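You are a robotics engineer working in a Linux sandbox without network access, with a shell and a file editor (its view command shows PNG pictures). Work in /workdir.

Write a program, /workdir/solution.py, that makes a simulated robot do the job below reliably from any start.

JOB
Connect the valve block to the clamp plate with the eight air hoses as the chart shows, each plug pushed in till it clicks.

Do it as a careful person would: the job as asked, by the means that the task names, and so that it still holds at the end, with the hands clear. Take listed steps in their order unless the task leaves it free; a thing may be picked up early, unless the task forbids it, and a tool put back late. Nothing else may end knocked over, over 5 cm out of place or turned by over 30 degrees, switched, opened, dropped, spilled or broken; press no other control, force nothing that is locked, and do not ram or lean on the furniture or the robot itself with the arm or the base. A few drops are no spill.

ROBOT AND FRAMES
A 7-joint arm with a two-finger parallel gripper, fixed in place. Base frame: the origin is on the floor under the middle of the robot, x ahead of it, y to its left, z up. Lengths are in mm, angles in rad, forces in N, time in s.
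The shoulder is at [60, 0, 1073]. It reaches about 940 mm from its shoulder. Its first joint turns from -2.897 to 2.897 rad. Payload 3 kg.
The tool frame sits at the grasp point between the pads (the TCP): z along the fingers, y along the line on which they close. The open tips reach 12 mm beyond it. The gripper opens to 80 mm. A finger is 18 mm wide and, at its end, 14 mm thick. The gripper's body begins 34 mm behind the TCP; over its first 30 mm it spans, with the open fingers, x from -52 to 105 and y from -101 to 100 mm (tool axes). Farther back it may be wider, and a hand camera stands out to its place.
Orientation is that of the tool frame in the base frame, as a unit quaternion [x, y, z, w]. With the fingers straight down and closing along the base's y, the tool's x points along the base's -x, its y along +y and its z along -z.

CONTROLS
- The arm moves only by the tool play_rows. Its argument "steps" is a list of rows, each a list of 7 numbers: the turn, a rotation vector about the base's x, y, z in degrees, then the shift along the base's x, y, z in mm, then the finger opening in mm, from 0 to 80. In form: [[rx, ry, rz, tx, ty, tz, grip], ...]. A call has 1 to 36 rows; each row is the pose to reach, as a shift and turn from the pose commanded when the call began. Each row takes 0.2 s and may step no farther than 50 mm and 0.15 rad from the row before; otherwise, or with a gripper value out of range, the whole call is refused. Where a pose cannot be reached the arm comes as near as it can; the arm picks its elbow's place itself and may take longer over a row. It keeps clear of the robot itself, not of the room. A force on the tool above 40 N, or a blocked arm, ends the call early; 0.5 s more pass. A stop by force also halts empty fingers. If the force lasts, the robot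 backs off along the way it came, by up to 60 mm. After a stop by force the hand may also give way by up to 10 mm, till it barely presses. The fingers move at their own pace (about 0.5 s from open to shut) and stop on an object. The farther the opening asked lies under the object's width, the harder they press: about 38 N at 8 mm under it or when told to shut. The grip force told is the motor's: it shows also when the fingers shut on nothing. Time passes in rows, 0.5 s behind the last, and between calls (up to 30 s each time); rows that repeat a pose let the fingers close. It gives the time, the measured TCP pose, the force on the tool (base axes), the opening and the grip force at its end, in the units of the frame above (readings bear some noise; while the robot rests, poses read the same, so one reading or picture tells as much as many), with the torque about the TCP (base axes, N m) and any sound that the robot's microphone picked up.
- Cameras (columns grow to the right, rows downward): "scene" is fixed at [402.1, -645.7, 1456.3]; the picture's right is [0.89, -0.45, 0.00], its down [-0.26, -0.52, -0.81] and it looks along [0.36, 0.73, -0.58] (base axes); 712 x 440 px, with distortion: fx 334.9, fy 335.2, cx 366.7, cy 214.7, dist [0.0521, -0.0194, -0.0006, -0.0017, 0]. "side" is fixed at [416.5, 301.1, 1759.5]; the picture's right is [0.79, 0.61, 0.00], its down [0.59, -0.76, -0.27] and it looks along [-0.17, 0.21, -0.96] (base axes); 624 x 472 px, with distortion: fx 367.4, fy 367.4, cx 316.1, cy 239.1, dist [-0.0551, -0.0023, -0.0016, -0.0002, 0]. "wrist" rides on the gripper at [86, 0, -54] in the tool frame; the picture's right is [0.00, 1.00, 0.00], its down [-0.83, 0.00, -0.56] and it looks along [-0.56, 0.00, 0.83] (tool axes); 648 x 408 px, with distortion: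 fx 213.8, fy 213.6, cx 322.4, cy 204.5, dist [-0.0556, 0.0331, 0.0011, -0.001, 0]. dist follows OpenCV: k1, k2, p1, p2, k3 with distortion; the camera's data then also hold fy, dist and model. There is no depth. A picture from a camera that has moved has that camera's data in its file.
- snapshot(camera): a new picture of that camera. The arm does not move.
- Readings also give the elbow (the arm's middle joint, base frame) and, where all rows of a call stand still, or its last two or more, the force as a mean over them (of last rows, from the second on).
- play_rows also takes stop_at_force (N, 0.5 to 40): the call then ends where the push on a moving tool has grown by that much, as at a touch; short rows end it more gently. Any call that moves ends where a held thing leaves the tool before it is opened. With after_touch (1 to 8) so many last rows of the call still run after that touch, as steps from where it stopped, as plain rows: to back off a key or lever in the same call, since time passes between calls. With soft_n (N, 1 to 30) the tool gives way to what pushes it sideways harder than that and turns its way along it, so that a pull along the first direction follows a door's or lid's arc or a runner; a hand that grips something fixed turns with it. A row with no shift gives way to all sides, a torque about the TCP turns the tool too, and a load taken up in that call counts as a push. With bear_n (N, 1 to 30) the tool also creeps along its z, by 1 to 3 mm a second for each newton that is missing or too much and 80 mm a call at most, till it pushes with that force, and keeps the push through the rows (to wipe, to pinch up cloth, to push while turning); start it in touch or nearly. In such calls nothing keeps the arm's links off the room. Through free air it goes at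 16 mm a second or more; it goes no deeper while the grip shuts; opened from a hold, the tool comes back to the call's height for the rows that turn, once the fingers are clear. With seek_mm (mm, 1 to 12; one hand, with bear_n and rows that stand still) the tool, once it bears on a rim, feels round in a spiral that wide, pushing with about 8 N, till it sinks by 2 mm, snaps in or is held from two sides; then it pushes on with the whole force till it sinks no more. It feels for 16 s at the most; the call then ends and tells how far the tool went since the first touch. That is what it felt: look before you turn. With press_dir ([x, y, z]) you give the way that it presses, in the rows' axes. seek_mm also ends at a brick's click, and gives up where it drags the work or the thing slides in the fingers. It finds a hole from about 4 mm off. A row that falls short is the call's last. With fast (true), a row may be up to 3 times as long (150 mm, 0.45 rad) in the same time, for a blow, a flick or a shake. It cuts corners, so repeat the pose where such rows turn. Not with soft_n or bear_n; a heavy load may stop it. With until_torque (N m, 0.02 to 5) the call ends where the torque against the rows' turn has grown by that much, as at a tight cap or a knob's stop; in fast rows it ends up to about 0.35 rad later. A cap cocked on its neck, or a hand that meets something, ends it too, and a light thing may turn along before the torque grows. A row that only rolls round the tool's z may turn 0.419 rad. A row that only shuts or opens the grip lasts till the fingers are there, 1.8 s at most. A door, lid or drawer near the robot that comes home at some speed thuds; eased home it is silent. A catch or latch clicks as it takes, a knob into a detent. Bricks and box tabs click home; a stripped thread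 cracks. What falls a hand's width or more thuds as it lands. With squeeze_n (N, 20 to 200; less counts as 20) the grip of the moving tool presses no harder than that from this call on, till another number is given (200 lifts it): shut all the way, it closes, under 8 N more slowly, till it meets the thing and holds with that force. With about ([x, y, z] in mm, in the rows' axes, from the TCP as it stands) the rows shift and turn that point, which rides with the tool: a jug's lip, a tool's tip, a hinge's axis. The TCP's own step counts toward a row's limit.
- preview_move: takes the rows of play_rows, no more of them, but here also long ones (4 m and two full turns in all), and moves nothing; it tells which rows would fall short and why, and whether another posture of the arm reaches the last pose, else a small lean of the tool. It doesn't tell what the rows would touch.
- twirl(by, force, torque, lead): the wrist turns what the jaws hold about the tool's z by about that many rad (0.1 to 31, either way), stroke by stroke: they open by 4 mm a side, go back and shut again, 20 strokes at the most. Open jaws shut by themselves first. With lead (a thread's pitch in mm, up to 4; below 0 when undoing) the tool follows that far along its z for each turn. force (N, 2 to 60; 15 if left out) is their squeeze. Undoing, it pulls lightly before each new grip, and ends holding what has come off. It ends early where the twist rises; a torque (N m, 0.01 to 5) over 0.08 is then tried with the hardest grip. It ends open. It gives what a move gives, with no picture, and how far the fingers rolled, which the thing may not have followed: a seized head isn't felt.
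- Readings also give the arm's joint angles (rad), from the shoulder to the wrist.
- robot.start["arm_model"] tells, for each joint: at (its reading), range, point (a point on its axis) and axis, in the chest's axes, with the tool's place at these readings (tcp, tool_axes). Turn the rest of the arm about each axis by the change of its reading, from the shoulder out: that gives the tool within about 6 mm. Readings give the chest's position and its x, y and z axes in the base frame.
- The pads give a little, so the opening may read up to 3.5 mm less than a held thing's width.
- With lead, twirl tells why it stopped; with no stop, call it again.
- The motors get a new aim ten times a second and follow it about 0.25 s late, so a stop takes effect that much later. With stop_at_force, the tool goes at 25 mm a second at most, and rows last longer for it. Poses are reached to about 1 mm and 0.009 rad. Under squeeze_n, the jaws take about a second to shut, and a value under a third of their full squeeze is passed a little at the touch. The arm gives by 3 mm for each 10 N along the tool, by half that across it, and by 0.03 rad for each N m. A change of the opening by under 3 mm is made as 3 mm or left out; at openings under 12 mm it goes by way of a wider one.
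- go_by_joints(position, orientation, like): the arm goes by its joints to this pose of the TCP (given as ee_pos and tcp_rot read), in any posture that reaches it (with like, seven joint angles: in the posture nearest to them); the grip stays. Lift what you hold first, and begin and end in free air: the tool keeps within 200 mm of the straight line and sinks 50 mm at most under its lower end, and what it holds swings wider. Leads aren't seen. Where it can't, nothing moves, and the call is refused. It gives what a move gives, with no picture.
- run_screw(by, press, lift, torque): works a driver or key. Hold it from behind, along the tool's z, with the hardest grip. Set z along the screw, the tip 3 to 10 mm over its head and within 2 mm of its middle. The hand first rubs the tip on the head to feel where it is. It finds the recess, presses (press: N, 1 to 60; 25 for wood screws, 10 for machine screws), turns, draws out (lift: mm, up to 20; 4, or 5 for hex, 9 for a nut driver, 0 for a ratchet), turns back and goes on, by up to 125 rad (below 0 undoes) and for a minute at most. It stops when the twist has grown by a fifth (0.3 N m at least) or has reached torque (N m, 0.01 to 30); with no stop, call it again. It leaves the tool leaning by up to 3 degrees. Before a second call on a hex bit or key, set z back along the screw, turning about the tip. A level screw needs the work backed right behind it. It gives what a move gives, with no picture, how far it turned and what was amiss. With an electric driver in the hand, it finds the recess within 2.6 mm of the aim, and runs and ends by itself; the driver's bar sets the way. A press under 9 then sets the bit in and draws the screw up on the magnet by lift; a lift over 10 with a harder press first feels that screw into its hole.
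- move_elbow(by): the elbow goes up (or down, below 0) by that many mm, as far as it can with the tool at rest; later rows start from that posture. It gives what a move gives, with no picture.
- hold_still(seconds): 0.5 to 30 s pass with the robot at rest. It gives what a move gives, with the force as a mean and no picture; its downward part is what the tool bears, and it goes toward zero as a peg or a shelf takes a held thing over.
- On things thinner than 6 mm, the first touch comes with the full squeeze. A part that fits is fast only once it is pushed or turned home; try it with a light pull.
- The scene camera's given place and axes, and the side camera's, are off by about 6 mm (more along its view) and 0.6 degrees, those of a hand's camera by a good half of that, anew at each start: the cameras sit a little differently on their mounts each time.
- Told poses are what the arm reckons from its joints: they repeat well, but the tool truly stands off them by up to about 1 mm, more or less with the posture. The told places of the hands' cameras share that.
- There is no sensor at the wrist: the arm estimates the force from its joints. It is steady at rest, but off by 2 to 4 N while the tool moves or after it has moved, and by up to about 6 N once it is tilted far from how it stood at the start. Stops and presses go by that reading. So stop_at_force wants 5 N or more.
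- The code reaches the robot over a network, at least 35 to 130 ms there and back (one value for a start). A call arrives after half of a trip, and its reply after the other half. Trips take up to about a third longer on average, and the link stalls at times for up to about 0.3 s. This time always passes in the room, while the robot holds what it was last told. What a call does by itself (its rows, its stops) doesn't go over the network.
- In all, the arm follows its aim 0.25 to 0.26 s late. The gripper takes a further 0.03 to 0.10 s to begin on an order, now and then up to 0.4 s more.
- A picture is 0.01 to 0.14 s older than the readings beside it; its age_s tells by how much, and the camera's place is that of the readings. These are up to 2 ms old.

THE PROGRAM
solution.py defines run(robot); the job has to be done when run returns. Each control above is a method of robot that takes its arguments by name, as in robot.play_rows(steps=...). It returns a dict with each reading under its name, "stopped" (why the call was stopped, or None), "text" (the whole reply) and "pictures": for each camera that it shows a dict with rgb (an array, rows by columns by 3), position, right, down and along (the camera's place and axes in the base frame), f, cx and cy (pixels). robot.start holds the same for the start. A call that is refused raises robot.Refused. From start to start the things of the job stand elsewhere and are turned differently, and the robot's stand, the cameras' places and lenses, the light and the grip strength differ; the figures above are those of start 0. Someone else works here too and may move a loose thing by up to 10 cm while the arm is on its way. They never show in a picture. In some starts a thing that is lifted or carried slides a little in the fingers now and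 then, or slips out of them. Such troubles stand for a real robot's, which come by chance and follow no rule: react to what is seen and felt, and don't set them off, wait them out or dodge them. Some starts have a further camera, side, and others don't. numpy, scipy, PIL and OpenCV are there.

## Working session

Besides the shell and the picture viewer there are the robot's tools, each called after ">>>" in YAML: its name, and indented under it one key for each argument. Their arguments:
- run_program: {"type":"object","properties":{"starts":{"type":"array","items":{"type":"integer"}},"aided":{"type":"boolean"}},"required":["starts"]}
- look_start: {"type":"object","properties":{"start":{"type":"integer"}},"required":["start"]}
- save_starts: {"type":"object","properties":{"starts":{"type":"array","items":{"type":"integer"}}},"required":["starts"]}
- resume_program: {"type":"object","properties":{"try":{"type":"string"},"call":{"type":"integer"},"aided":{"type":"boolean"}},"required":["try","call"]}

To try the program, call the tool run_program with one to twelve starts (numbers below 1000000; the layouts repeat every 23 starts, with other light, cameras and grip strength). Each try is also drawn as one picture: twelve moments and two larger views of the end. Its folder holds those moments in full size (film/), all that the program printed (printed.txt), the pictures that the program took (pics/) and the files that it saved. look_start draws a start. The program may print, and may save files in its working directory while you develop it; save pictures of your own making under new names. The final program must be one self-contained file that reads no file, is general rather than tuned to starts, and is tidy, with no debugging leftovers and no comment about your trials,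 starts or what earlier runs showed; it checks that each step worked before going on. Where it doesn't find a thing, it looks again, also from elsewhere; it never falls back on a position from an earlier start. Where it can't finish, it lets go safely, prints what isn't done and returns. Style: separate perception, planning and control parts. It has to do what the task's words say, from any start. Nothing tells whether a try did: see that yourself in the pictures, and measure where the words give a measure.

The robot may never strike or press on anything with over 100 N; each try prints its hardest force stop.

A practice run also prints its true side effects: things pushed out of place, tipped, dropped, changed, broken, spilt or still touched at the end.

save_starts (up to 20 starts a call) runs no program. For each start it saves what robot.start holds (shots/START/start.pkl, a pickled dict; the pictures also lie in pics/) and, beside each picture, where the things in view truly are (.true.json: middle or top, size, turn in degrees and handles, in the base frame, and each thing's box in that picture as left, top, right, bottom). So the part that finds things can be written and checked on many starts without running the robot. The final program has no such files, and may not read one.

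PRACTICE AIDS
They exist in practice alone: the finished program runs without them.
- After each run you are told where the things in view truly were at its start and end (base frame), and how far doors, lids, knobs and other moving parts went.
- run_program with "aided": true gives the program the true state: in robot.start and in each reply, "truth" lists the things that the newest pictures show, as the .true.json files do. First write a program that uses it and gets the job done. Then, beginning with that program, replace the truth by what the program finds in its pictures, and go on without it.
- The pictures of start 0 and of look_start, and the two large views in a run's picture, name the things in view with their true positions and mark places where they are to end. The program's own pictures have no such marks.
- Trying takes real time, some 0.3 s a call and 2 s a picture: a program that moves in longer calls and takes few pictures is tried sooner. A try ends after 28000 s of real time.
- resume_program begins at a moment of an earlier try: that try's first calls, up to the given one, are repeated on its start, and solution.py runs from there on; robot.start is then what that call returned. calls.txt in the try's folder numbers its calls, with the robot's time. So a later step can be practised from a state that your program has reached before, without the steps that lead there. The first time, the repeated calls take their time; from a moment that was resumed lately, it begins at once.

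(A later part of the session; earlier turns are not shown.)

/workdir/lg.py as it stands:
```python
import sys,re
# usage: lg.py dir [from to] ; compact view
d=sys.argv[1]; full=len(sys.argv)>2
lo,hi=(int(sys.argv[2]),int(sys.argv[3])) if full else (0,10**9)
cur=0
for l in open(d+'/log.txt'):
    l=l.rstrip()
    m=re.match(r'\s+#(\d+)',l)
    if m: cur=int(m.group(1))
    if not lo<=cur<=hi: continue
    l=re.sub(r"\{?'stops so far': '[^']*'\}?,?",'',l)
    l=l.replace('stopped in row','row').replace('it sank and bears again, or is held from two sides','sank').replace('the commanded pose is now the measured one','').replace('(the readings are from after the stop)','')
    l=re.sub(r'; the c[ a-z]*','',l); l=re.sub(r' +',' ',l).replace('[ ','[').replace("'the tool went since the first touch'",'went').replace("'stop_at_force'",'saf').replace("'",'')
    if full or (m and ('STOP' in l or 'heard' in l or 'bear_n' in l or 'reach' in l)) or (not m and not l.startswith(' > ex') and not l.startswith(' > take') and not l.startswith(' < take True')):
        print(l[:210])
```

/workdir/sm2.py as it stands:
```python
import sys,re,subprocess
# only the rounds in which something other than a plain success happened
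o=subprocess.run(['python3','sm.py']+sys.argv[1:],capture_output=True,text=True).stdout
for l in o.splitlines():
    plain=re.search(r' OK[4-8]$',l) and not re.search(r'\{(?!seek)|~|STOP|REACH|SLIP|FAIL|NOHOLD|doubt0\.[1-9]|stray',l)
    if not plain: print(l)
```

>>> run_program:
  starts: [72,74,50,54,55,57,59,60,61,68]
  aided: true

```text
start 72: the program ran to its end; ended at 892 s after 490 calls; force stops 0; side effects: none; picture: runs/022_start72/film.png
truly, at the start (base frame, mm): blue air hose middle [430.0, 104.0, 744.0]; blue hose plug middle [246.0, 288.0, 747.0], turned -135.0 degrees; blue hose plug middle [614.0, -79.0, 747.0], turned -136.0 degrees; yellow air hose middle [450.0, 124.0, 744.0]; yellow hose plug middle [266.0, 308.0, 747.0], turned -137.0 degrees; yellow hose plug middle [634.0, -60.0, 747.0], turned -137.0 degrees; blue air hose middle [553.0, 71.0, 744.0]; blue hose plug middle [360.0, 244.0, 747.0], turned 41.0 degrees; blue hose plug middle [766.0, -76.0, 747.0], turned -122.0 degrees; yellow air hose middle [484.0, 160.0, 745.0]; yellow hose plug middle [305.0, 349.0, 747.0], turned 44.0 degrees; yellow hose plug middle [656.0, -34.0, 748.0], turned -132.0 degrees; blue air hose middle [509.0, 184.0, 744.0]; blue hose plug middle [325.0, 368.0, 747.0], turned -140.0 degrees; blue hose plug middle [693.0, 0.0, 747.0], turned -154.0 degrees; yellow air hose middle [717.0, 177.0, 768.0]
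truly, at the end (base frame, mm): blue air hose middle [557.0, 158.0, 759.0]; blue hose plug middle [555.0, 336.0, 770.0], turned -50.0 degrees; blue hose plug middle [733.0, 158.0, 770.0], turned -36.0 degrees; yellow air hose middle [580.0, 135.0, 757.0]; yellow hose plug middle [579.0, 312.0, 770.0], turned -45.0 degrees; yellow hose plug middle [757.0, 133.0, 770.0], turned -50.0 degrees; blue air hose middle [460.0, 253.0, 758.0]; blue hose plug middle [459.0, 431.0, 770.0], turned -44.0 degrees; blue hose plug middle [637.0, 254.0, 770.0], turned -46.0 degrees; yellow air hose middle [484.0, 231.0, 755.0]; yellow hose plug middle [483.0, 408.0, 770.0], turned -45.0 degrees; yellow hose plug middle [661.0, 230.0, 770.0], turned -45.0 degrees; blue air hose middle [580.0, 184.0, 758.0]; blue hose plug middle [507.0, 383.0, 770.0], turned -5.0 degrees; blue hose plug middle [781.0, 110.0, 770.0], turned -49.0 degrees; yellow air hose middle [510.0, 257.0, 755.0]
All eight hoses are connected.

start 74: the program ran to its end; ended at 806 s after 438 calls; force stops 0; side effects: none; picture: runs/022_start74/film.png
truly, at the start (base frame, mm): blue air hose middle [326.0, -311.0, 746.0]; blue hose plug middle [396.0, -65.0, 748.0], turned 166.0 degrees; blue hose plug middle [318.0, -568.0, 747.0], turned 5.0 degrees; yellow air hose middle [343.0, -208.0, 744.0]; yellow hose plug middle [310.0, 49.0, 747.0], turned 173.0 degrees; yellow hose plug middle [341.0, -467.0, 747.0], turned 145.0 degrees; blue air hose middle [387.0, -292.0, 744.0]; blue hose plug middle [380.0, -32.0, 747.0], turned 79.0 degrees; blue hose plug middle [393.0, -552.0, 747.0], turned 144.0 degrees; yellow air hose middle [411.0, -230.0, 744.0]; yellow hose plug middle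 [412.0, 30.0, 747.0], turned 164.0 degrees; yellow hose plug middle [412.0, -490.0, 747.0], turned 163.0 degrees; blue air hose middle [498.0, -337.0, 747.0]; blue hose plug middle [425.0, -88.0, 747.0], turned -161.0 degrees; blue hose plug middle [543.0, -591.0, 747.0], turned 4.0 degrees; yellow air hose middle [463.0, -208.0, 744.0]
truly, at the end (base frame, mm): blue air hose middle [458.0, -288.0, 760.0]; blue hose plug middle [580.0, -155.0, 770.0], turned 89.0 degrees; blue hose plug middle [580.0, -407.0, 770.0], turned 91.0 degrees; yellow air hose middle [455.0, -314.0, 761.0]; yellow hose plug middle [580.0, -189.0, 770.0], turned -91.0 degrees; yellow hose plug middle [580.0, -441.0, 770.0], turned -95.0 degrees; blue air hose middle [478.0, -169.0, 761.0]; blue hose plug middle [580.0, -19.0, 770.0], turned -77.0 degrees; blue hose plug middle [580.0, -271.0, 770.0], turned -92.0 degrees; yellow air hose middle [456.0, -180.0, 754.0]; yellow hose plug middle [580.0, -53.0, 770.0], turned 67.0 degrees; yellow hose plug middle [580.0, -305.0, 770.0], turned 132.0 degrees; blue air hose middle [491.0, -145.0, 757.0]; blue hose plug middle [580.0, 48.0, 770.0], turned 91.0 degrees; blue hose plug middle [580.0, -338.0, 770.0], turned 90.0 degrees; yellow air hose middle [491.0, -315.0, 759.0]
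All eight hoses are connected.

start 50: the program ran to its end; ended at 863 s after 448 calls; force stops 0; side effects: none; picture: runs/022_start50/film.png
truly, at the start (base frame, mm): blue air hose middle [448.0, 144.0, 744.0]; blue hose plug middle [266.0, 329.0, 747.0], turned -136.0 degrees; blue hose plug middle [631.0, -41.0, 747.0], turned -137.0 degrees; yellow air hose middle [450.0, 195.0, 744.0]; yellow hose plug middle [266.0, 379.0, 747.0], turned -137.0 degrees; yellow hose plug middle [634.0, 11.0, 747.0], turned -136.0 degrees; blue air hose middle [469.0, 214.0, 744.0]; blue hose plug middle [286.0, 399.0, 747.0], turned -142.0 degrees; blue hose plug middle [645.0, 23.0, 747.0], turned -176.0 degrees; yellow air hose middle [486.0, 231.0, 744.0]; yellow hose plug middle [306.0, 418.0, 747.0], turned -151.0 degrees; yellow hose plug middle [656.0, 35.0, 747.0], turned -155.0 degrees; blue air hose middle [575.0, 210.0, 746.0]; blue hose plug middle [379.0, 380.0, 747.0], turned -149.0 degrees; blue hose plug middle [769.0, 37.0, 747.0], turned 48.0 degrees; yellow air hose middle [506.0, 278.0, 744.0]
truly, at the end (base frame, mm): blue air hose middle [557.0, 228.0, 760.0]; blue hose plug middle [555.0, 406.0, 770.0], turned -45.0 degrees; blue hose plug middle [733.0, 228.0, 770.0], turned -63.0 degrees; yellow air hose middle [581.0, 205.0, 757.0]; yellow hose plug middle [579.0, 382.0, 770.0], turned -41.0 degrees; yellow hose plug middle [757.0, 204.0, 770.0], turned -51.0 degrees; blue air hose middle [460.0, 326.0, 757.0]; blue hose plug middle [459.0, 503.0, 770.0], turned -40.0 degrees; blue hose plug middle [637.0, 324.0, 770.0], turned -49.0 degrees; yellow air hose middle [484.0, 301.0, 754.0]; yellow hose plug middle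 [482.0, 478.0, 770.0], turned -28.0 degrees; yellow hose plug middle [661.0, 300.0, 770.0], turned -48.0 degrees; blue air hose middle [583.0, 254.0, 757.0]; blue hose plug middle [507.0, 454.0, 770.0], turned 134.0 degrees; blue hose plug middle [781.0, 180.0, 770.0], turned 134.0 degrees; yellow air hose middle [603.0, 230.0, 757.0]
All eight hoses are connected.

start 54: the program ran to its end; ended at 1035 s after 507 calls; force stops 1, the hardest at 40 N; side effects: none; picture: runs/022_start54/film.png
truly, at the start (base frame, mm): blue air hose middle [332.0, 326.0, 744.0]; blue hose plug middle [150.0, 511.0, 747.0], turned -136.0 degrees; blue hose plug middle [514.0, 141.0, 747.0], turned -137.0 degrees; yellow air hose middle [379.0, 337.0, 744.0]; yellow hose plug middle [195.0, 520.0, 747.0], turned -137.0 degrees; yellow hose plug middle [563.0, 153.0, 747.0], turned -136.0 degrees; blue air hose middle [399.0, 356.0, 744.0]; blue hose plug middle [215.0, 540.0, 747.0], turned -135.0 degrees; blue hose plug middle [583.0, 172.0, 747.0], turned -136.0 degrees; yellow air hose middle [497.0, 319.0, 744.0]; yellow hose plug middle [300.0, 486.0, 747.0], turned 78.0 degrees; yellow hose plug middle [706.0, 164.0, 747.0], turned -150.0 degrees; blue air hose middle [441.0, 399.0, 745.0]; blue hose plug middle [255.0, 580.0, 747.0], turned -142.0 degrees; blue hose plug middle [624.0, 213.0, 748.0], turned -47.0 degrees; yellow air hose middle [458.0, 420.0, 744.0]
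truly, at the end (base frame, mm): blue air hose middle [487.0, 369.0, 759.0]; blue hose plug middle [484.0, 548.0, 771.0], turned -52.0 degrees; blue hose plug middle [662.0, 370.0, 769.0], turned -108.0 degrees; yellow air hose middle [510.0, 346.0, 757.0]; yellow hose plug middle [508.0, 523.0, 770.0], turned -47.0 degrees; yellow hose plug middle [687.0, 346.0, 770.0], turned -175.0 degrees; blue air hose middle [389.0, 467.0, 757.0]; blue hose plug middle [388.0, 644.0, 770.0], turned -45.0 degrees; blue hose plug middle [566.0, 466.0, 770.0], turned -46.0 degrees; yellow air hose middle [413.0, 443.0, 754.0]; yellow hose plug middle [412.0, 620.0, 770.0], turned -30.0 degrees; yellow hose plug middle [590.0, 441.0, 770.0], turned -48.0 degrees; blue air hose middle [510.0, 395.0, 757.0]; blue hose plug middle [437.0, 596.0, 770.0], turned -43.0 degrees; blue hose plug middle [710.0, 322.0, 770.0], turned -47.0 degrees; yellow air hose middle [535.0, 372.0, 755.0]
All eight hoses are connected.

start 55: the program ran to its end; ended at 807 s after 440 calls; force stops 0; side effects: none; picture: runs/022_start55/film.png
truly, at the start (base frame, mm): blue air hose middle [484.0, 100.0, 744.0]; blue hose plug middle [298.0, 282.0, 747.0], turned -135.0 degrees; blue hose plug middle [670.0, -82.0, 747.0], turned -136.0 degrees; yellow air hose middle [485.0, 160.0, 744.0]; yellow hose plug middle [301.0, 344.0, 747.0], turned -137.0 degrees; yellow hose plug middle [669.0, -24.0, 747.0], turned -136.0 degrees; blue air hose middle [546.0, 133.0, 744.0]; blue hose plug middle [357.0, 312.0, 747.0], turned -133.0 degrees; blue hose plug middle [734.0, -46.0, 747.0], turned -134.0 degrees; yellow air hose middle [507.0, 205.0, 744.0]; yellow hose plug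 middle [322.0, 387.0, 747.0], turned -137.0 degrees; yellow hose plug middle [692.0, 23.0, 747.0], turned -137.0 degrees; blue air hose middle [635.0, 201.0, 747.0]; blue hose plug middle [407.0, 324.0, 747.0], turned 62.0 degrees; blue hose plug middle [852.0, 58.0, 748.0], turned -126.0 degrees; yellow air hose middle [559.0, 235.0, 744.0]
truly, at the end (base frame, mm): blue air hose middle [592.0, 193.0, 762.0]; blue hose plug middle [590.0, 371.0, 771.0], turned 137.0 degrees; blue hose plug middle [769.0, 193.0, 770.0], turned 134.0 degrees; yellow air hose middle [615.0, 171.0, 758.0]; yellow hose plug middle [615.0, 347.0, 770.0], turned -78.0 degrees; yellow hose plug middle [792.0, 169.0, 769.0], turned -128.0 degrees; blue air hose middle [496.0, 289.0, 757.0]; blue hose plug middle [494.0, 467.0, 769.0], turned 41.0 degrees; blue hose plug middle [672.0, 289.0, 770.0], turned -133.0 degrees; yellow air hose middle [519.0, 267.0, 755.0]; yellow hose plug middle [518.0, 443.0, 770.0], turned 21.0 degrees; yellow hose plug middle [696.0, 265.0, 770.0], turned -47.0 degrees; blue air hose middle [618.0, 219.0, 755.0]; blue hose plug middle [542.0, 418.0, 770.0], turned 137.0 degrees; blue hose plug middle [816.0, 145.0, 770.0], turned 134.0 degrees; yellow air hose middle [639.0, 194.0, 759.0]
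All eight hoses are connected.

start 57: the program ran to its end; ended at 946 s after 500 calls; force stops 0; side effects: none; picture: runs/022_start57/film.png
truly, at the start (base frame, mm): blue air hose middle [410.0, 245.0, 744.0]; blue hose plug middle [221.0, 424.0, 747.0], turned -134.0 degrees; blue hose plug middle [599.0, 66.0, 747.0], turned -135.0 degrees; yellow air hose middle [480.0, 217.0, 744.0]; yellow hose plug middle [300.0, 405.0, 747.0], turned -139.0 degrees; yellow hose plug middle [660.0, 29.0, 747.0], turned -138.0 degrees; blue air hose middle [454.0, 282.0, 744.0]; blue hose plug middle [269.0, 466.0, 747.0], turned -135.0 degrees; blue hose plug middle [638.0, 99.0, 747.0], turned -136.0 degrees; yellow air hose middle [489.0, 306.0, 744.0]; yellow hose plug middle [305.0, 489.0, 747.0], turned -137.0 degrees; yellow hose plug middle [673.0, 122.0, 747.0], turned -136.0 degrees; blue air hose middle [509.0, 325.0, 744.0]; blue hose plug middle [325.0, 509.0, 747.0], turned -135.0 degrees; blue hose plug middle [693.0, 141.0, 747.0], turned -136.0 degrees; yellow air hose middle [592.0, 308.0, 744.0]
truly, at the end (base frame, mm): blue air hose middle [557.0, 299.0, 759.0]; blue hose plug middle [555.0, 477.0, 769.0], turned -35.0 degrees; blue hose plug middle [733.0, 299.0, 770.0], turned -54.0 degrees; yellow air hose middle [580.0, 276.0, 756.0]; yellow hose plug middle [579.0, 453.0, 770.0], turned -39.0 degrees; yellow hose plug middle [757.0, 275.0, 769.0], turned -83.0 degrees; blue air hose middle [460.0, 396.0, 757.0]; blue hose plug middle [459.0, 573.0, 770.0], turned 60.0 degrees; blue hose plug middle [637.0, 395.0, 770.0], turned -99.0 degrees; yellow air hose middle [483.0, 373.0, 754.0]; yellow hose plug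 middle [483.0, 549.0, 769.0], turned 32.0 degrees; yellow hose plug middle [661.0, 371.0, 769.0], turned -52.0 degrees; blue air hose middle [581.0, 326.0, 757.0]; blue hose plug middle [507.0, 525.0, 770.0], turned -41.0 degrees; blue hose plug middle [781.0, 251.0, 770.0], turned -85.0 degrees; yellow air hose middle [608.0, 301.0, 753.0]
All eight hoses are connected.

start 59: the program ran to its end; ended at 919 s after 502 calls; force stops 0; side effects: none; picture: runs/022_start59/film.png
truly, at the start (base frame, mm): blue air hose middle [371.0, 82.0, 744.0]; blue hose plug middle [187.0, 266.0, 747.0], turned -135.0 degrees; blue hose plug middle [555.0, -102.0, 747.0], turned -136.0 degrees; yellow air hose middle [414.0, 89.0, 744.0]; yellow hose plug middle [230.0, 273.0, 747.0], turned -137.0 degrees; yellow hose plug middle [598.0, -95.0, 747.0], turned -136.0 degrees; blue air hose middle [434.0, 109.0, 744.0]; blue hose plug middle [250.0, 293.0, 747.0], turned -135.0 degrees; blue hose plug middle [618.0, -75.0, 747.0], turned -136.0 degrees; yellow air hose middle [454.0, 129.0, 744.0]; yellow hose plug middle [270.0, 313.0, 747.0], turned -137.0 degrees; yellow hose plug middle [638.0, -55.0, 747.0], turned -136.0 degrees; blue air hose middle [474.0, 148.0, 744.0]; blue hose plug middle [290.0, 332.0, 747.0], turned -135.0 degrees; blue hose plug middle [658.0, -35.0, 747.0], turned -136.0 degrees; yellow air hose middle [617.0, 185.0, 744.0]
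truly, at the end (base frame, mm): blue air hose middle [521.0, 122.0, 759.0]; blue hose plug middle [520.0, 301.0, 770.0], turned -18.0 degrees; blue hose plug middle [698.0, 122.0, 770.0], turned -55.0 degrees; yellow air hose middle [545.0, 100.0, 757.0]; yellow hose plug middle [544.0, 276.0, 770.0], turned -38.0 degrees; yellow hose plug middle [722.0, 98.0, 770.0], turned -117.0 degrees; blue air hose middle [424.0, 220.0, 757.0]; blue hose plug middle [423.0, 396.0, 770.0], turned 132.0 degrees; blue hose plug middle [602.0, 218.0, 770.0], turned 109.0 degrees; yellow air hose middle [449.0, 197.0, 756.0]; yellow hose plug middle [448.0, 372.0, 770.0], turned 135.0 degrees; yellow hose plug middle [626.0, 194.0, 770.0], turned 135.0 degrees; blue air hose middle [545.0, 148.0, 758.0]; blue hose plug middle [472.0, 348.0, 770.0], turned -41.0 degrees; blue hose plug middle [746.0, 74.0, 770.0], turned -87.0 degrees; yellow air hose middle [570.0, 124.0, 752.0]
All eight hoses are connected.

start 60: the program ran to its end; ended at 979 s after 514 calls; force stops 0; side effects: none; picture: runs/022_start60/film.png
truly, at the start (base frame, mm): blue air hose middle [367.0, 155.0, 744.0]; blue hose plug middle [182.0, 337.0, 747.0], turned -135.0 degrees; blue hose plug middle [553.0, -27.0, 747.0], turned -136.0 degrees; yellow air hose middle [414.0, 160.0, 744.0]; yellow hose plug middle [230.0, 344.0, 747.0], turned -137.0 degrees; yellow hose plug middle [598.0, -24.0, 747.0], turned -136.0 degrees; blue air hose middle [434.0, 180.0, 744.0]; blue hose plug middle [250.0, 363.0, 747.0], turned -135.0 degrees; blue hose plug middle [618.0, -4.0, 747.0], turned -136.0 degrees; yellow air hose middle [454.0, 199.0, 744.0]; yellow hose plug middle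 [270.0, 383.0, 747.0], turned -137.0 degrees; yellow hose plug middle [638.0, 16.0, 747.0], turned -136.0 degrees; blue air hose middle [474.0, 219.0, 744.0]; blue hose plug middle [290.0, 403.0, 747.0], turned -135.0 degrees; blue hose plug middle [658.0, 35.0, 747.0], turned -136.0 degrees; yellow air hose middle [494.0, 239.0, 744.0]
truly, at the end (base frame, mm): blue air hose middle [522.0, 193.0, 759.0]; blue hose plug middle [520.0, 371.0, 769.0], turned 87.0 degrees; blue hose plug middle [698.0, 193.0, 770.0], turned 138.0 degrees; yellow air hose middle [545.0, 170.0, 757.0]; yellow hose plug middle [544.0, 347.0, 770.0], turned -47.0 degrees; yellow hose plug middle [722.0, 169.0, 770.0], turned 130.0 degrees; blue air hose middle [425.0, 290.0, 757.0]; blue hose plug middle [423.0, 467.0, 770.0], turned 113.0 degrees; blue hose plug middle [602.0, 289.0, 770.0], turned -43.0 degrees; yellow air hose middle [448.0, 267.0, 754.0]; yellow hose plug middle [447.0, 443.0, 770.0], turned -15.0 degrees; yellow hose plug middle [626.0, 265.0, 769.0], turned -52.0 degrees; blue air hose middle [545.0, 218.0, 758.0]; blue hose plug middle [472.0, 419.0, 770.0], turned -42.0 degrees; blue hose plug middle [746.0, 145.0, 770.0], turned 145.0 degrees; yellow air hose middle [570.0, 195.0, 756.0]
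All eight hoses are connected.

start 61: the program ran to its end; ended at 850 s after 448 calls; force stops 0; side effects: none; picture: runs/022_start61/film.png
truly, at the start (base frame, mm): blue air hose middle [260.0, 369.0, 744.0]; blue hose plug middle [0.0, 362.0, 747.0], turned -88.0 degrees; blue hose plug middle [520.0, 375.0, 747.0], turned -89.0 degrees; yellow air hose middle [280.0, 406.0, 744.0]; yellow hose plug middle [20.0, 406.0, 747.0], turned -92.0 degrees; yellow hose plug middle [540.0, 406.0, 747.0], turned -92.0 degrees; blue air hose middle [368.0, 486.0, 746.0]; blue hose plug middle [115.0, 429.0, 747.0], turned -73.0 degrees; blue hose plug middle [625.0, 527.0, 747.0], turned 96.0 degrees; yellow air hose middle [276.0, 469.0, 746.0]; yellow hose plug middle [17.0, 473.0, 747.0], turned 93.0 degrees; yellow hose plug middle [535.0, 443.0, 747.0], turned -98.0 degrees; blue air hose middle [280.0, 494.0, 744.0]; blue hose plug middle [21.0, 489.0, 747.0], turned -96.0 degrees; blue hose plug middle [539.0, 477.0, 747.0], turned -112.0 degrees; yellow air hose middle [270.0, 519.0, 744.0]
truly, at the end (base frame, mm): blue air hose middle [332.0, 505.0, 759.0]; blue hose plug middle [205.0, 630.0, 770.0], turned 2.0 degrees; blue hose plug middle [457.0, 630.0, 770.0], turned -23.0 degrees; yellow air hose middle [365.0, 506.0, 755.0]; yellow hose plug middle [239.0, 630.0, 770.0], turned 2.0 degrees; yellow hose plug middle [491.0, 630.0, 770.0], turned -124.0 degrees; blue air hose middle [209.0, 530.0, 760.0]; blue hose plug middle [68.0, 630.0, 770.0], turned 178.0 degrees; blue hose plug middle [321.0, 630.0, 770.0], turned -178.0 degrees; yellow air hose middle [236.0, 542.0, 762.0]; yellow hose plug middle [103.0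, 630.0, 770.0], turned -180.0 degrees; yellow hose plug middle [355.0, 630.0, 770.0], turned -179.0 degrees; blue air hose middle [324.0, 540.0, 756.0]; blue hose plug middle [138.0, 630.0, 770.0], turned 26.0 degrees; blue hose plug middle [524.0, 630.0, 770.0], turned -77.0 degrees; yellow air hose middle [361.0, 541.0, 754.0]
All eight hoses are connected.

start 68: the program ran to its end; ended at 877 s after 439 calls; force stops 0; side effects: none; picture: runs/022_start68/film.png
truly, at the start (base frame, mm): blue air hose middle [334.0, 368.0, 744.0]; blue hose plug middle [74.0, 373.0, 747.0], turned -91.0 degrees; blue hose plug middle [594.0, 362.0, 747.0], turned -92.0 degrees; yellow air hose middle [406.0, 436.0, 744.0]; yellow hose plug middle [150.0, 395.0, 747.0], turned 142.0 degrees; yellow hose plug middle [662.0, 480.0, 747.0], turned -83.0 degrees; blue air hose middle [400.0, 445.0, 746.0]; blue hose plug middle [141.0, 442.0, 747.0], turned -83.0 degrees; blue hose plug middle [660.0, 436.0, 747.0], turned 90.0 degrees; yellow air hose middle [324.0, 460.0, 745.0]; yellow hose plug middle [64.0, 461.0, 747.0], turned 100.0 degrees; yellow hose plug middle [583.0, 448.0, 748.0], turned -7.0 degrees; blue air hose middle [330.0, 490.0, 744.0]; blue hose plug middle [70.0, 490.0, 747.0], turned -90.0 degrees; blue hose plug middle [590.0, 490.0, 747.0], turned -91.0 degrees; yellow air hose middle [330.0, 518.0, 744.0]
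truly, at the end (base frame, mm): blue air hose middle [383.0, 504.0, 759.0]; blue hose plug middle [255.0, 629.0, 770.0], turned 3.0 degrees; blue hose plug middle [507.0, 629.0, 770.0], turned -23.0 degrees; yellow air hose middle [415.0, 505.0, 757.0]; yellow hose plug middle [289.0, 630.0, 770.0], turned 2.0 degrees; yellow hose plug middle [541.0, 630.0, 770.0], turned -2.0 degrees; blue air hose middle [244.0, 506.0, 758.0]; blue hose plug middle [119.0, 630.0, 770.0], turned -179.0 degrees; blue hose plug middle [371.0, 630.0, 770.0], turned 179.0 degrees; yellow air hose middle [281.0, 505.0, 756.0]; yellow hose plug middle [153.0, 630.0, 770.0], turned 1.0 degrees; yellow hose plug middle [405.0, 630.0, 770.0], turned 0.0 degrees; blue air hose middle [382.0, 540.0, 758.0]; blue hose plug middle [188.0, 630.0, 770.0], turned 71.0 degrees; blue hose plug middle [575.0, 630.0, 770.0], turned -3.0 degrees; yellow air hose middle [416.0, 541.0, 756.0]
All eight hoses are connected.
```

```bash
cd /workdir; python3 sm2.py runs/022_start{72,74,50,54,55,57,59,60,61,68}
```

```text
== runs/022_start72
24/p12 n0 stray y(618,-72,10).92>01 g38,38 s0 {seek} OK6
56/p18 n1 stray y(34,-18,90).00>13 haul s-158 {off 1.0}
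73/p22 n1 stray y(34,-18,90).00>13 haul s-230 {off 1.5}
111/p28 n2 y(469,-35,3).75>17 g38,38 rake
169/p39 n4 b(559,-112,-1).94>12 g34,24 s0 SLIP
301/p62 n9 y(522,-216,351).77>11 z7.5p5.5 g23,2 shift s-26 {off 0.0}
489/p98 n16
TRUTH links 14 25 22 36 10 21 15 25 open []
TRUTH 0/8 [[(203, -13, 27), (454, -12, 27)], [(237, -13, 27), (489, -13, 27)], [(68, -14, 27), (319, -12, 27)], [(101, -13, 27), (352, -12, 27)], [(135, -14, 27), (522, -12, 27)], []]
== runs/022_start74
41/p14 n1 y(457,-26,20).77>13 g38,36 rake
104/p25 n3 b(424,-90,19).93>12 g8,24 s0[-10. -10.] MISS
277/p56 n10 b(88,-218,184).95>02 g37,17 s0 {seek} OK7 {joints 0.41 -0.876 > -0.311 -0.154 }
348/p68 n13 b(88,-154,150).71>06 z7.5p2.7 g38,2 s0[16. 16.] MISS
437/p87 n16
TRUTH links 17 27 65 30 128 24 19 26 open []
TRUTH 4/8 [[(2, -11, 27), (1, 2)], []]
== runs/022_start50
42/p14 n1 y(449,-48,24).89>13 g38,37 rake
98/p25 n3 b(424,-85,22).88>12 g4,36 s0[-14. -14.] MISS
109/p28 n3 b(424,-87,21).94>12 g6,33 s0[-12. -12.] MISS
120/p31 n3 b(424,-88,22).95>12 g8,32 shift s16
138/p36 n3 stray b(370,-65,33).95>12 g38,26 s0 {seek} OK6 {joints 0.993 -0.478 > 0.569 -0.023 }
447/p92 n16
TRUTH links 16 24 23 27 10 19 14 23 open []
TRUTH 4/8 [[(100, -14, 28), (1, 1)], []]
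== runs/022_start54
21/p10 n0 b(114,-48,180).93>00 g2,38 s0[20. 0.] aside
60/p17 n1 b(418,-28,26).93>12 g38,28 rake
70/p20 n1 b(426,-60,18).91>12 g38,2 s-4[-20. -0.] aside SLIP
85/p23 n1 b(414,-51,26).94>12 g38,4 s-4[-20. -0.] MISS
148/p36 n3 b(408,-66,26).91>12 g38,2 X s0[-20. -0.] STOP40 aside
165/p39 n3 b(359,-29,45).94>12 g38,38 rake
221/p50 n5 y(130,-136,173).92>05 g36,2 s0[16. 16.] {seek} OK12
281/p58 n7 b(100,-184,181).94>04 g2,38 nudge
506/p101 n16
TRUTH links 21 32 26 37 14 22 19 27 open []
TRUTH 5/8 [[]]
== runs/022_start55
21/p10 n0 y(-19,-34,179).90>01 g38,38 rake
52/p17 n1 y(444,-24,29).84>13 z7.5p-2.5 g38,36 rake
439/p84 n16
TRUTH links 23 32 80 33 15 25 21 29 open []
TRUTH 5/8 [[]]
== runs/022_start57
21/p10 n0 b(-11,-30,178).95>00 g38,38 rake
56/p17 n1 b(413,-30,27).95>12 g38,7 rake
66/p20 n1 b(417,-56,23).92>12 UNSEEN
70/p22 n1 b(411,-46,28).93>12 z9.6p-2.5 g38,2 shift s-8
85/p25 n1 y(85,-91,184).94>01 g10,38 shift s-32 {off 1.5}
196/p45 n5 y(126,-98,167).92>05 g10,38 s0[-8. -8.] {seek} FAIL2 {seek} FAIL3 ~thud
499/p98 n16
TRUTH links 15 25 21 32 10 20 16 25 open []
TRUTH 5/8 [[]]
== runs/022_start59
20/p10 n0 y(101,-27,180).88>01 g21,38 rake
74/p21 n2 y(609,-23,1).81>17 g38,38 rake
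110/p30 n3 stray y(123,-51,164).90>05 g38,38 s-7 {seek} FAIL2 {seek} OK7
165/p39 n5 b(436,-135,2).94>12 g2,7 s0[31. 11.] aside
183/p42 n5 b(344,-107,30).94>12 z9.p-5.5 g38,2 s-4[-20. -0.] MISS
268/p57 n8 y(25,-207,176).92>03 g2,38 nudge
326/p68 n10 b(26,-223,180).94>02 g2,38 nudge
336/p71 n10 b(27,-213,179).95>02 g10,38 shift s-62 {off 1.5} {joints -0.147 0.559 > 0.284 0.126 }
501/p103 n16
TRUTH links 15 25 21 35 10 17 16 24 open []
TRUTH 5/8 [[]]
== runs/022_start60
20/p10 n0 b(114,-23,179).93>00 g8,38 rake
30/p13 n0 b(112,-50,182).93>00 g2,38 s0[20. 0.] aside
70/p20 n1 b(422,-46,22).94>12 g38,2 rake
106/p27 n2 y(8,-48,174).66>01 z7.5p-8.9 g2,2 X rake
141/p36 n3 y(-5,-62,161).65>01 g38,2 shift s-68 {off 1.5}
234/p52 n6 b(535,-155,7).95>16 g38,8 shift s-26 {off 0.0}
250/p56 n6 b(532,-137,8).95>16 g33,28 s0 {seek} FAIL2 {seek} OK7
352/p73 n10 b(25,-210,181).95>02 g10,38 shift s-26 {off 0.0}
513/p105 n16
TRUTH links 20 26 26 33 13 21 18 26 open []
TRUTH 2/8 [[(204, -11, 27), (1, 4)], [(0, 3), (354, -11, 27)], [(136, -11, 28), (1, 6)], []]
== runs/022_start61
20/p10 n0 y(62,-30,177).81>01 g38,38 rake
52/p17 n1 y(455,-66,19).74>13 z7.5p-3.9 g38,17 s0 SLIP
89/p24 n2 b(25,-99,183).80>00 g9,38 shift s-128 {off 0.0}
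447/p88 n16
TRUTH links 26 30 25 35 98 82 24 31 open []
TRUTH 5/8 [[]]
== runs/022_start68
43/p14 n1 y(448,-42,28).92>13 g38,38 rake
240/p49 n9 y(524,-181,348).73>11 z8.5p0.0 g2,2 X shift s16
280/p56 n10 b(67,-195,169).95>02 g38,38 s0 SLIP
438/p87 n16
TRUTH links 17 25 23 30 12 20 15 24 open []
TRUTH 4/8 [[(204, -15, 28), (1, 4)], []]
```

```bash
cd /workdir && tail -1 /tmp/bash_jobs.1000/352cea8aee7c/stdout | cut -c1-600; python3 lg.py runs/022_start54 153 163 | cut -c1-200; python3 lg.py runs/022_start57 200 228 | cut -c1-200
```

```text
runs/019_start28 6.4s 99: straybA0.00 ; 109: straybA0.00 ; 116: straybA0.00 ; 141: straybA0.00 ; 145: straybA0.00 ; 154: straybA0.00 ; 177: straybA0.00 ; 195: straybA0.00 ; 208: straybA0.00 ; 234: straybA0.00 ; 245: straybA0.00 ; 257: straybA0.00 ; 268: straybA0.00 ; 306: straybA0.00 d0.19y0.86 d0.19y0.76 ; 323: straybA0.00 ; 349: straybA0.00 ; 366: straybA0.00
 #153 321s n4 ([407.2 -66.9 39.6] y28.0 p-0.2 r2.9) F [-1. -0. 2.] o 17.8 0.1
 #154 323s n5 ([407.2 -65.8 23.4] y28.0 p-0.2 r2.9) F [-0. -2. 3.] o 17.8 0.3 {saf: 8.0}
 #155 325s n10 ([406.5 -66.6 21.7] y28.1 p-0.3 r2.9) F [-1. -3. 0.] o 17.8 0.9 {saf: 12.0}
 #156 326s n3 ([406.7 -65.9 15.6] y28.0 p-0.2 r2.9) F [-0. -1. 4.] o 18.2 1.5 {saf: 10.0}
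 #157 327s n1 ([406.8 -65.9 15.5] y28.0 p-0.2 r2.9) F [-0. -1. 4.] o 18.2 1.6 {saf: 10.0}
 #158 328s n2 ([406.1 -65.2 17.7] y28.0 p-0.3 r2.9) F [-0. -3. 2.] o 13.5 30.2 STOP row 1: the force on the tool passed its limit at 40 N 
 < take True
 > put_aside [Grasp([406.6 -66.1 13.9] y28.2 p0.0 r3.0) o17.4 s0 c13.0 [-20. -0.], <b [406.4 -65.8 7.5] y28 p0.0 m0.80> db30.0 rest [361. -62. 7.5]]
 #159 333s n21 ([361.1 -62.4 59.8] y28.5 p0.2 r2.9) F [-1. -2. -0.] o 13.5 29.3 {saf: 15.0} 
 #160 334s n3 ([361.4 -62.3 36.6] y28.5 p0.3 r3.0) F [-3. -2. 1.] o 13.5 30.2 
 #161 336s n6 ([361.4 -63. 17.6] y28.5 p0.3 r3.0) F [-2. -1. 2.] o 13.5 30.0 {saf: 6.0} STOP row 6: the force on the tool changed by as much as was asked
 #162 338s n2 ([361.4 -62.5 17.8] y28.5 p0.2 r3.3) F [-3. -1. 1.] o 20.8 1.1 
 #163 340s n5 ([363.1 -65.1 95.1] y28.4 p0.2 r0.1) F [-1. 1. 1.] o 20.5 0.2 
 < put_aside True
 < plug_in False
 #200 pic 47
 < examine [<y [126.4 -97.9 7.5] y167 p0.0 m0.95>, _]
 gaps [9.5 37.5] [37.5 37.5] crossed False
 > plug_in [Grasp([126.4 -98.2 13.9] y167.3 p0.0 r-3.0) o17.4 s0 c10.7 [-8. -8.], <y [126.4 -97.9 7.5] y167 p0.0 m0.95> db0.0 rest [129.5 -82. 7.5], [0, 5]]
 > take [Grasp([126.4 -98.2 13.9] y167.3 p0.0 r-3.0) o17.4 s0 c10.7 [-8. -8.], <y [126.4 -97.9 7.5] y167 p0.0 m0.95>]
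 #201 371s n4 ([126.1 -99.6 39.7] y167.3 p-0.0 r-3.0) F [0. -1. -1.] o 17.1 0.0
 #202 372s n5 ([126.8 -97.7 22.5] y167.3 p-0.0 r-3.0) F [-1. -2. -1.] o 17.1 0.0 {saf: 8.0}
 #203 374s n3 ([128.4 -89.3 22.8] y167.3 p-0.0 r-3.0) F [1. -1. -0.] o 17.1 0.0 {saf: 12.0}
 #204 375s n3 ([128.6 -89.2 13.7] y167.2 p-0.0 r-3.0) F [1. 0. 1.] o 17.1 0.1 {saf: 10.0}
 #205 376s n2 ([128.6 -89.3 13.6] y167.2 p-0.0 r-3.0) F [1. 0. 1.] o 14.1 39.8
 < take True
 #206 380s n17 ([169.9 -57.9 71.6] y90.2 p-0.1 r-0.1) F [0. -1. 0.] o 14.1 39.9
 #207 pic 48
 < check_hold Hold [0.7 0. 6. ] p-0.4 [Hold [-0. -0. 6.1] p-0.0]
 > insert [Hold [-0. -0. 6.1] p-0.0, [0, 5], 4.0]
 #208 381s n3 ([170.5 -40.2 54. ] y90.2 p-0.1 r-0.1) F [1. -1. 1.] o 14.1 40.0
 #209 383s n5 ([170.3 -33.5 35.9] y90.2 p-0.1 r-0.1) F [1. -1. 0.] o 14.1 40.7 {saf: 12.0}
 #210 385s n6 ([169.8 -28.6 35.5] y90.2 p-0.1 r-0.1) F [2. -1. -0.] o 14.1 40.0 {saf: 7.0} STOP row 6: the force on the tool changed by as much as was asked
 #211 386s n2 ([170.4 -31. 36.8] y89.8 p0.2 r0.2) F [0. -0. 0.] o 14.1 40.0
NOTE seek
 #212 403s n2 ([170.1 -28.1 37.1] y89.7 p-0.5 r1.3) F [1. -10. 2.] o 14.1 39.9 {bear_n: 9.0, seek_mm: 4.0} {went: [0.1, 0.6, 0.4]}
 #213 404s n2 ([170.1 -28.1 37.1] y89.7 p-0.5 r1.3) F [2. -10. 2.] o 14.1 40.5
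 < insert False
 #214 406s n8 ([168.7 -55.4 73.6] y90.0 p0.3 r-0.9) F [0. -2. -0.] o 14.1 40.1
 #215 pic 49
 < check_hold Hold [0.8 0. 5.9] p-2.3 [Hold [-0. -0. 6.1] p-0.0]
 > insert [Hold [0.8 0. 5.9] p-2.3, [0, 5], 7.0]
 #216 407s n3 ([169.8 -40.2 53.7] y90.3 p-2.1 r-0.2) F [1. -1. 1.] o 14.1 40.1
 #217 409s n5 ([170.1 -32.2 36. ] y90.3 p-2.1 r-0.2) F [1. -1. 1.] o 14.1 40.7 {saf: 12.0}
 #218 411s n6 ([169.8 -27.9 35.5] y90.3 p-2.1 r-0.2) F [0. -2. 2.] o 14.1 39.9 {saf: 7.0} STOP row 6: the force on the tool changed by as much as was asked
 #219 412s n2 ([170.6 -30.2 36.8] y89.7 p-2.4 r0.1) F [-0. -1. 2.] o 14.1 40.1
NOTE seek
 #220 429s n2 ([178.4 -26.4 31.6] y89.5 p-2.9 r-0.1) F [8. -8. -0.] o 14.0 40.1 {bear_n: 9.0, seek_mm: 7.0} {went: [6.9, -4.8, -4.7]}
 #221 430s n3 ([178.7 -26.6 31.2] y89.8 p-1.6 r-0.1) F [6. -9. -1.] o 14.0 39.9
 #222 431s n2 ([178.2 -26.5 31.1] y89.7 p-1.7 r-0.2) F [9. -8. -0.] o 14.1 39.7
 < insert False
 #223 433s n9 ([165. -55.5 74. ] y90.2 p0.1 r0.1) F [1. -1. -0.] o 14.0 40.1
 #224 435s n4 ([170. -94.5 35.9] y90.3 p-2.0 r-0.0) F [1. -0. 1.] o 14.0 40.1
 #225 437s n6 ([169.9 -93.4 16.2] y90.3 p-2.2 r-0.1) F [-1. -0. 4.] o 14.1 40.7 {saf: 6.0}
 #226 438s n2 ([170. -94.1 14.5] y90.3 p-2.2 r-0.1) F [1. -0. 2.] o 21.1 0.1
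 #227 440s n6 ([170.2 -92.6 94.8] y90.3 p-2.0 r-0.0) F [1. -1. 1.] o 21.1 0.1
 < plug_in False
 #228 441s n6 ([280.6 -113.8 246.2] y90.2 p-14.6 r0.1) F [2. 2. -0.] o 79.4 0.0 {heard: thud}
```

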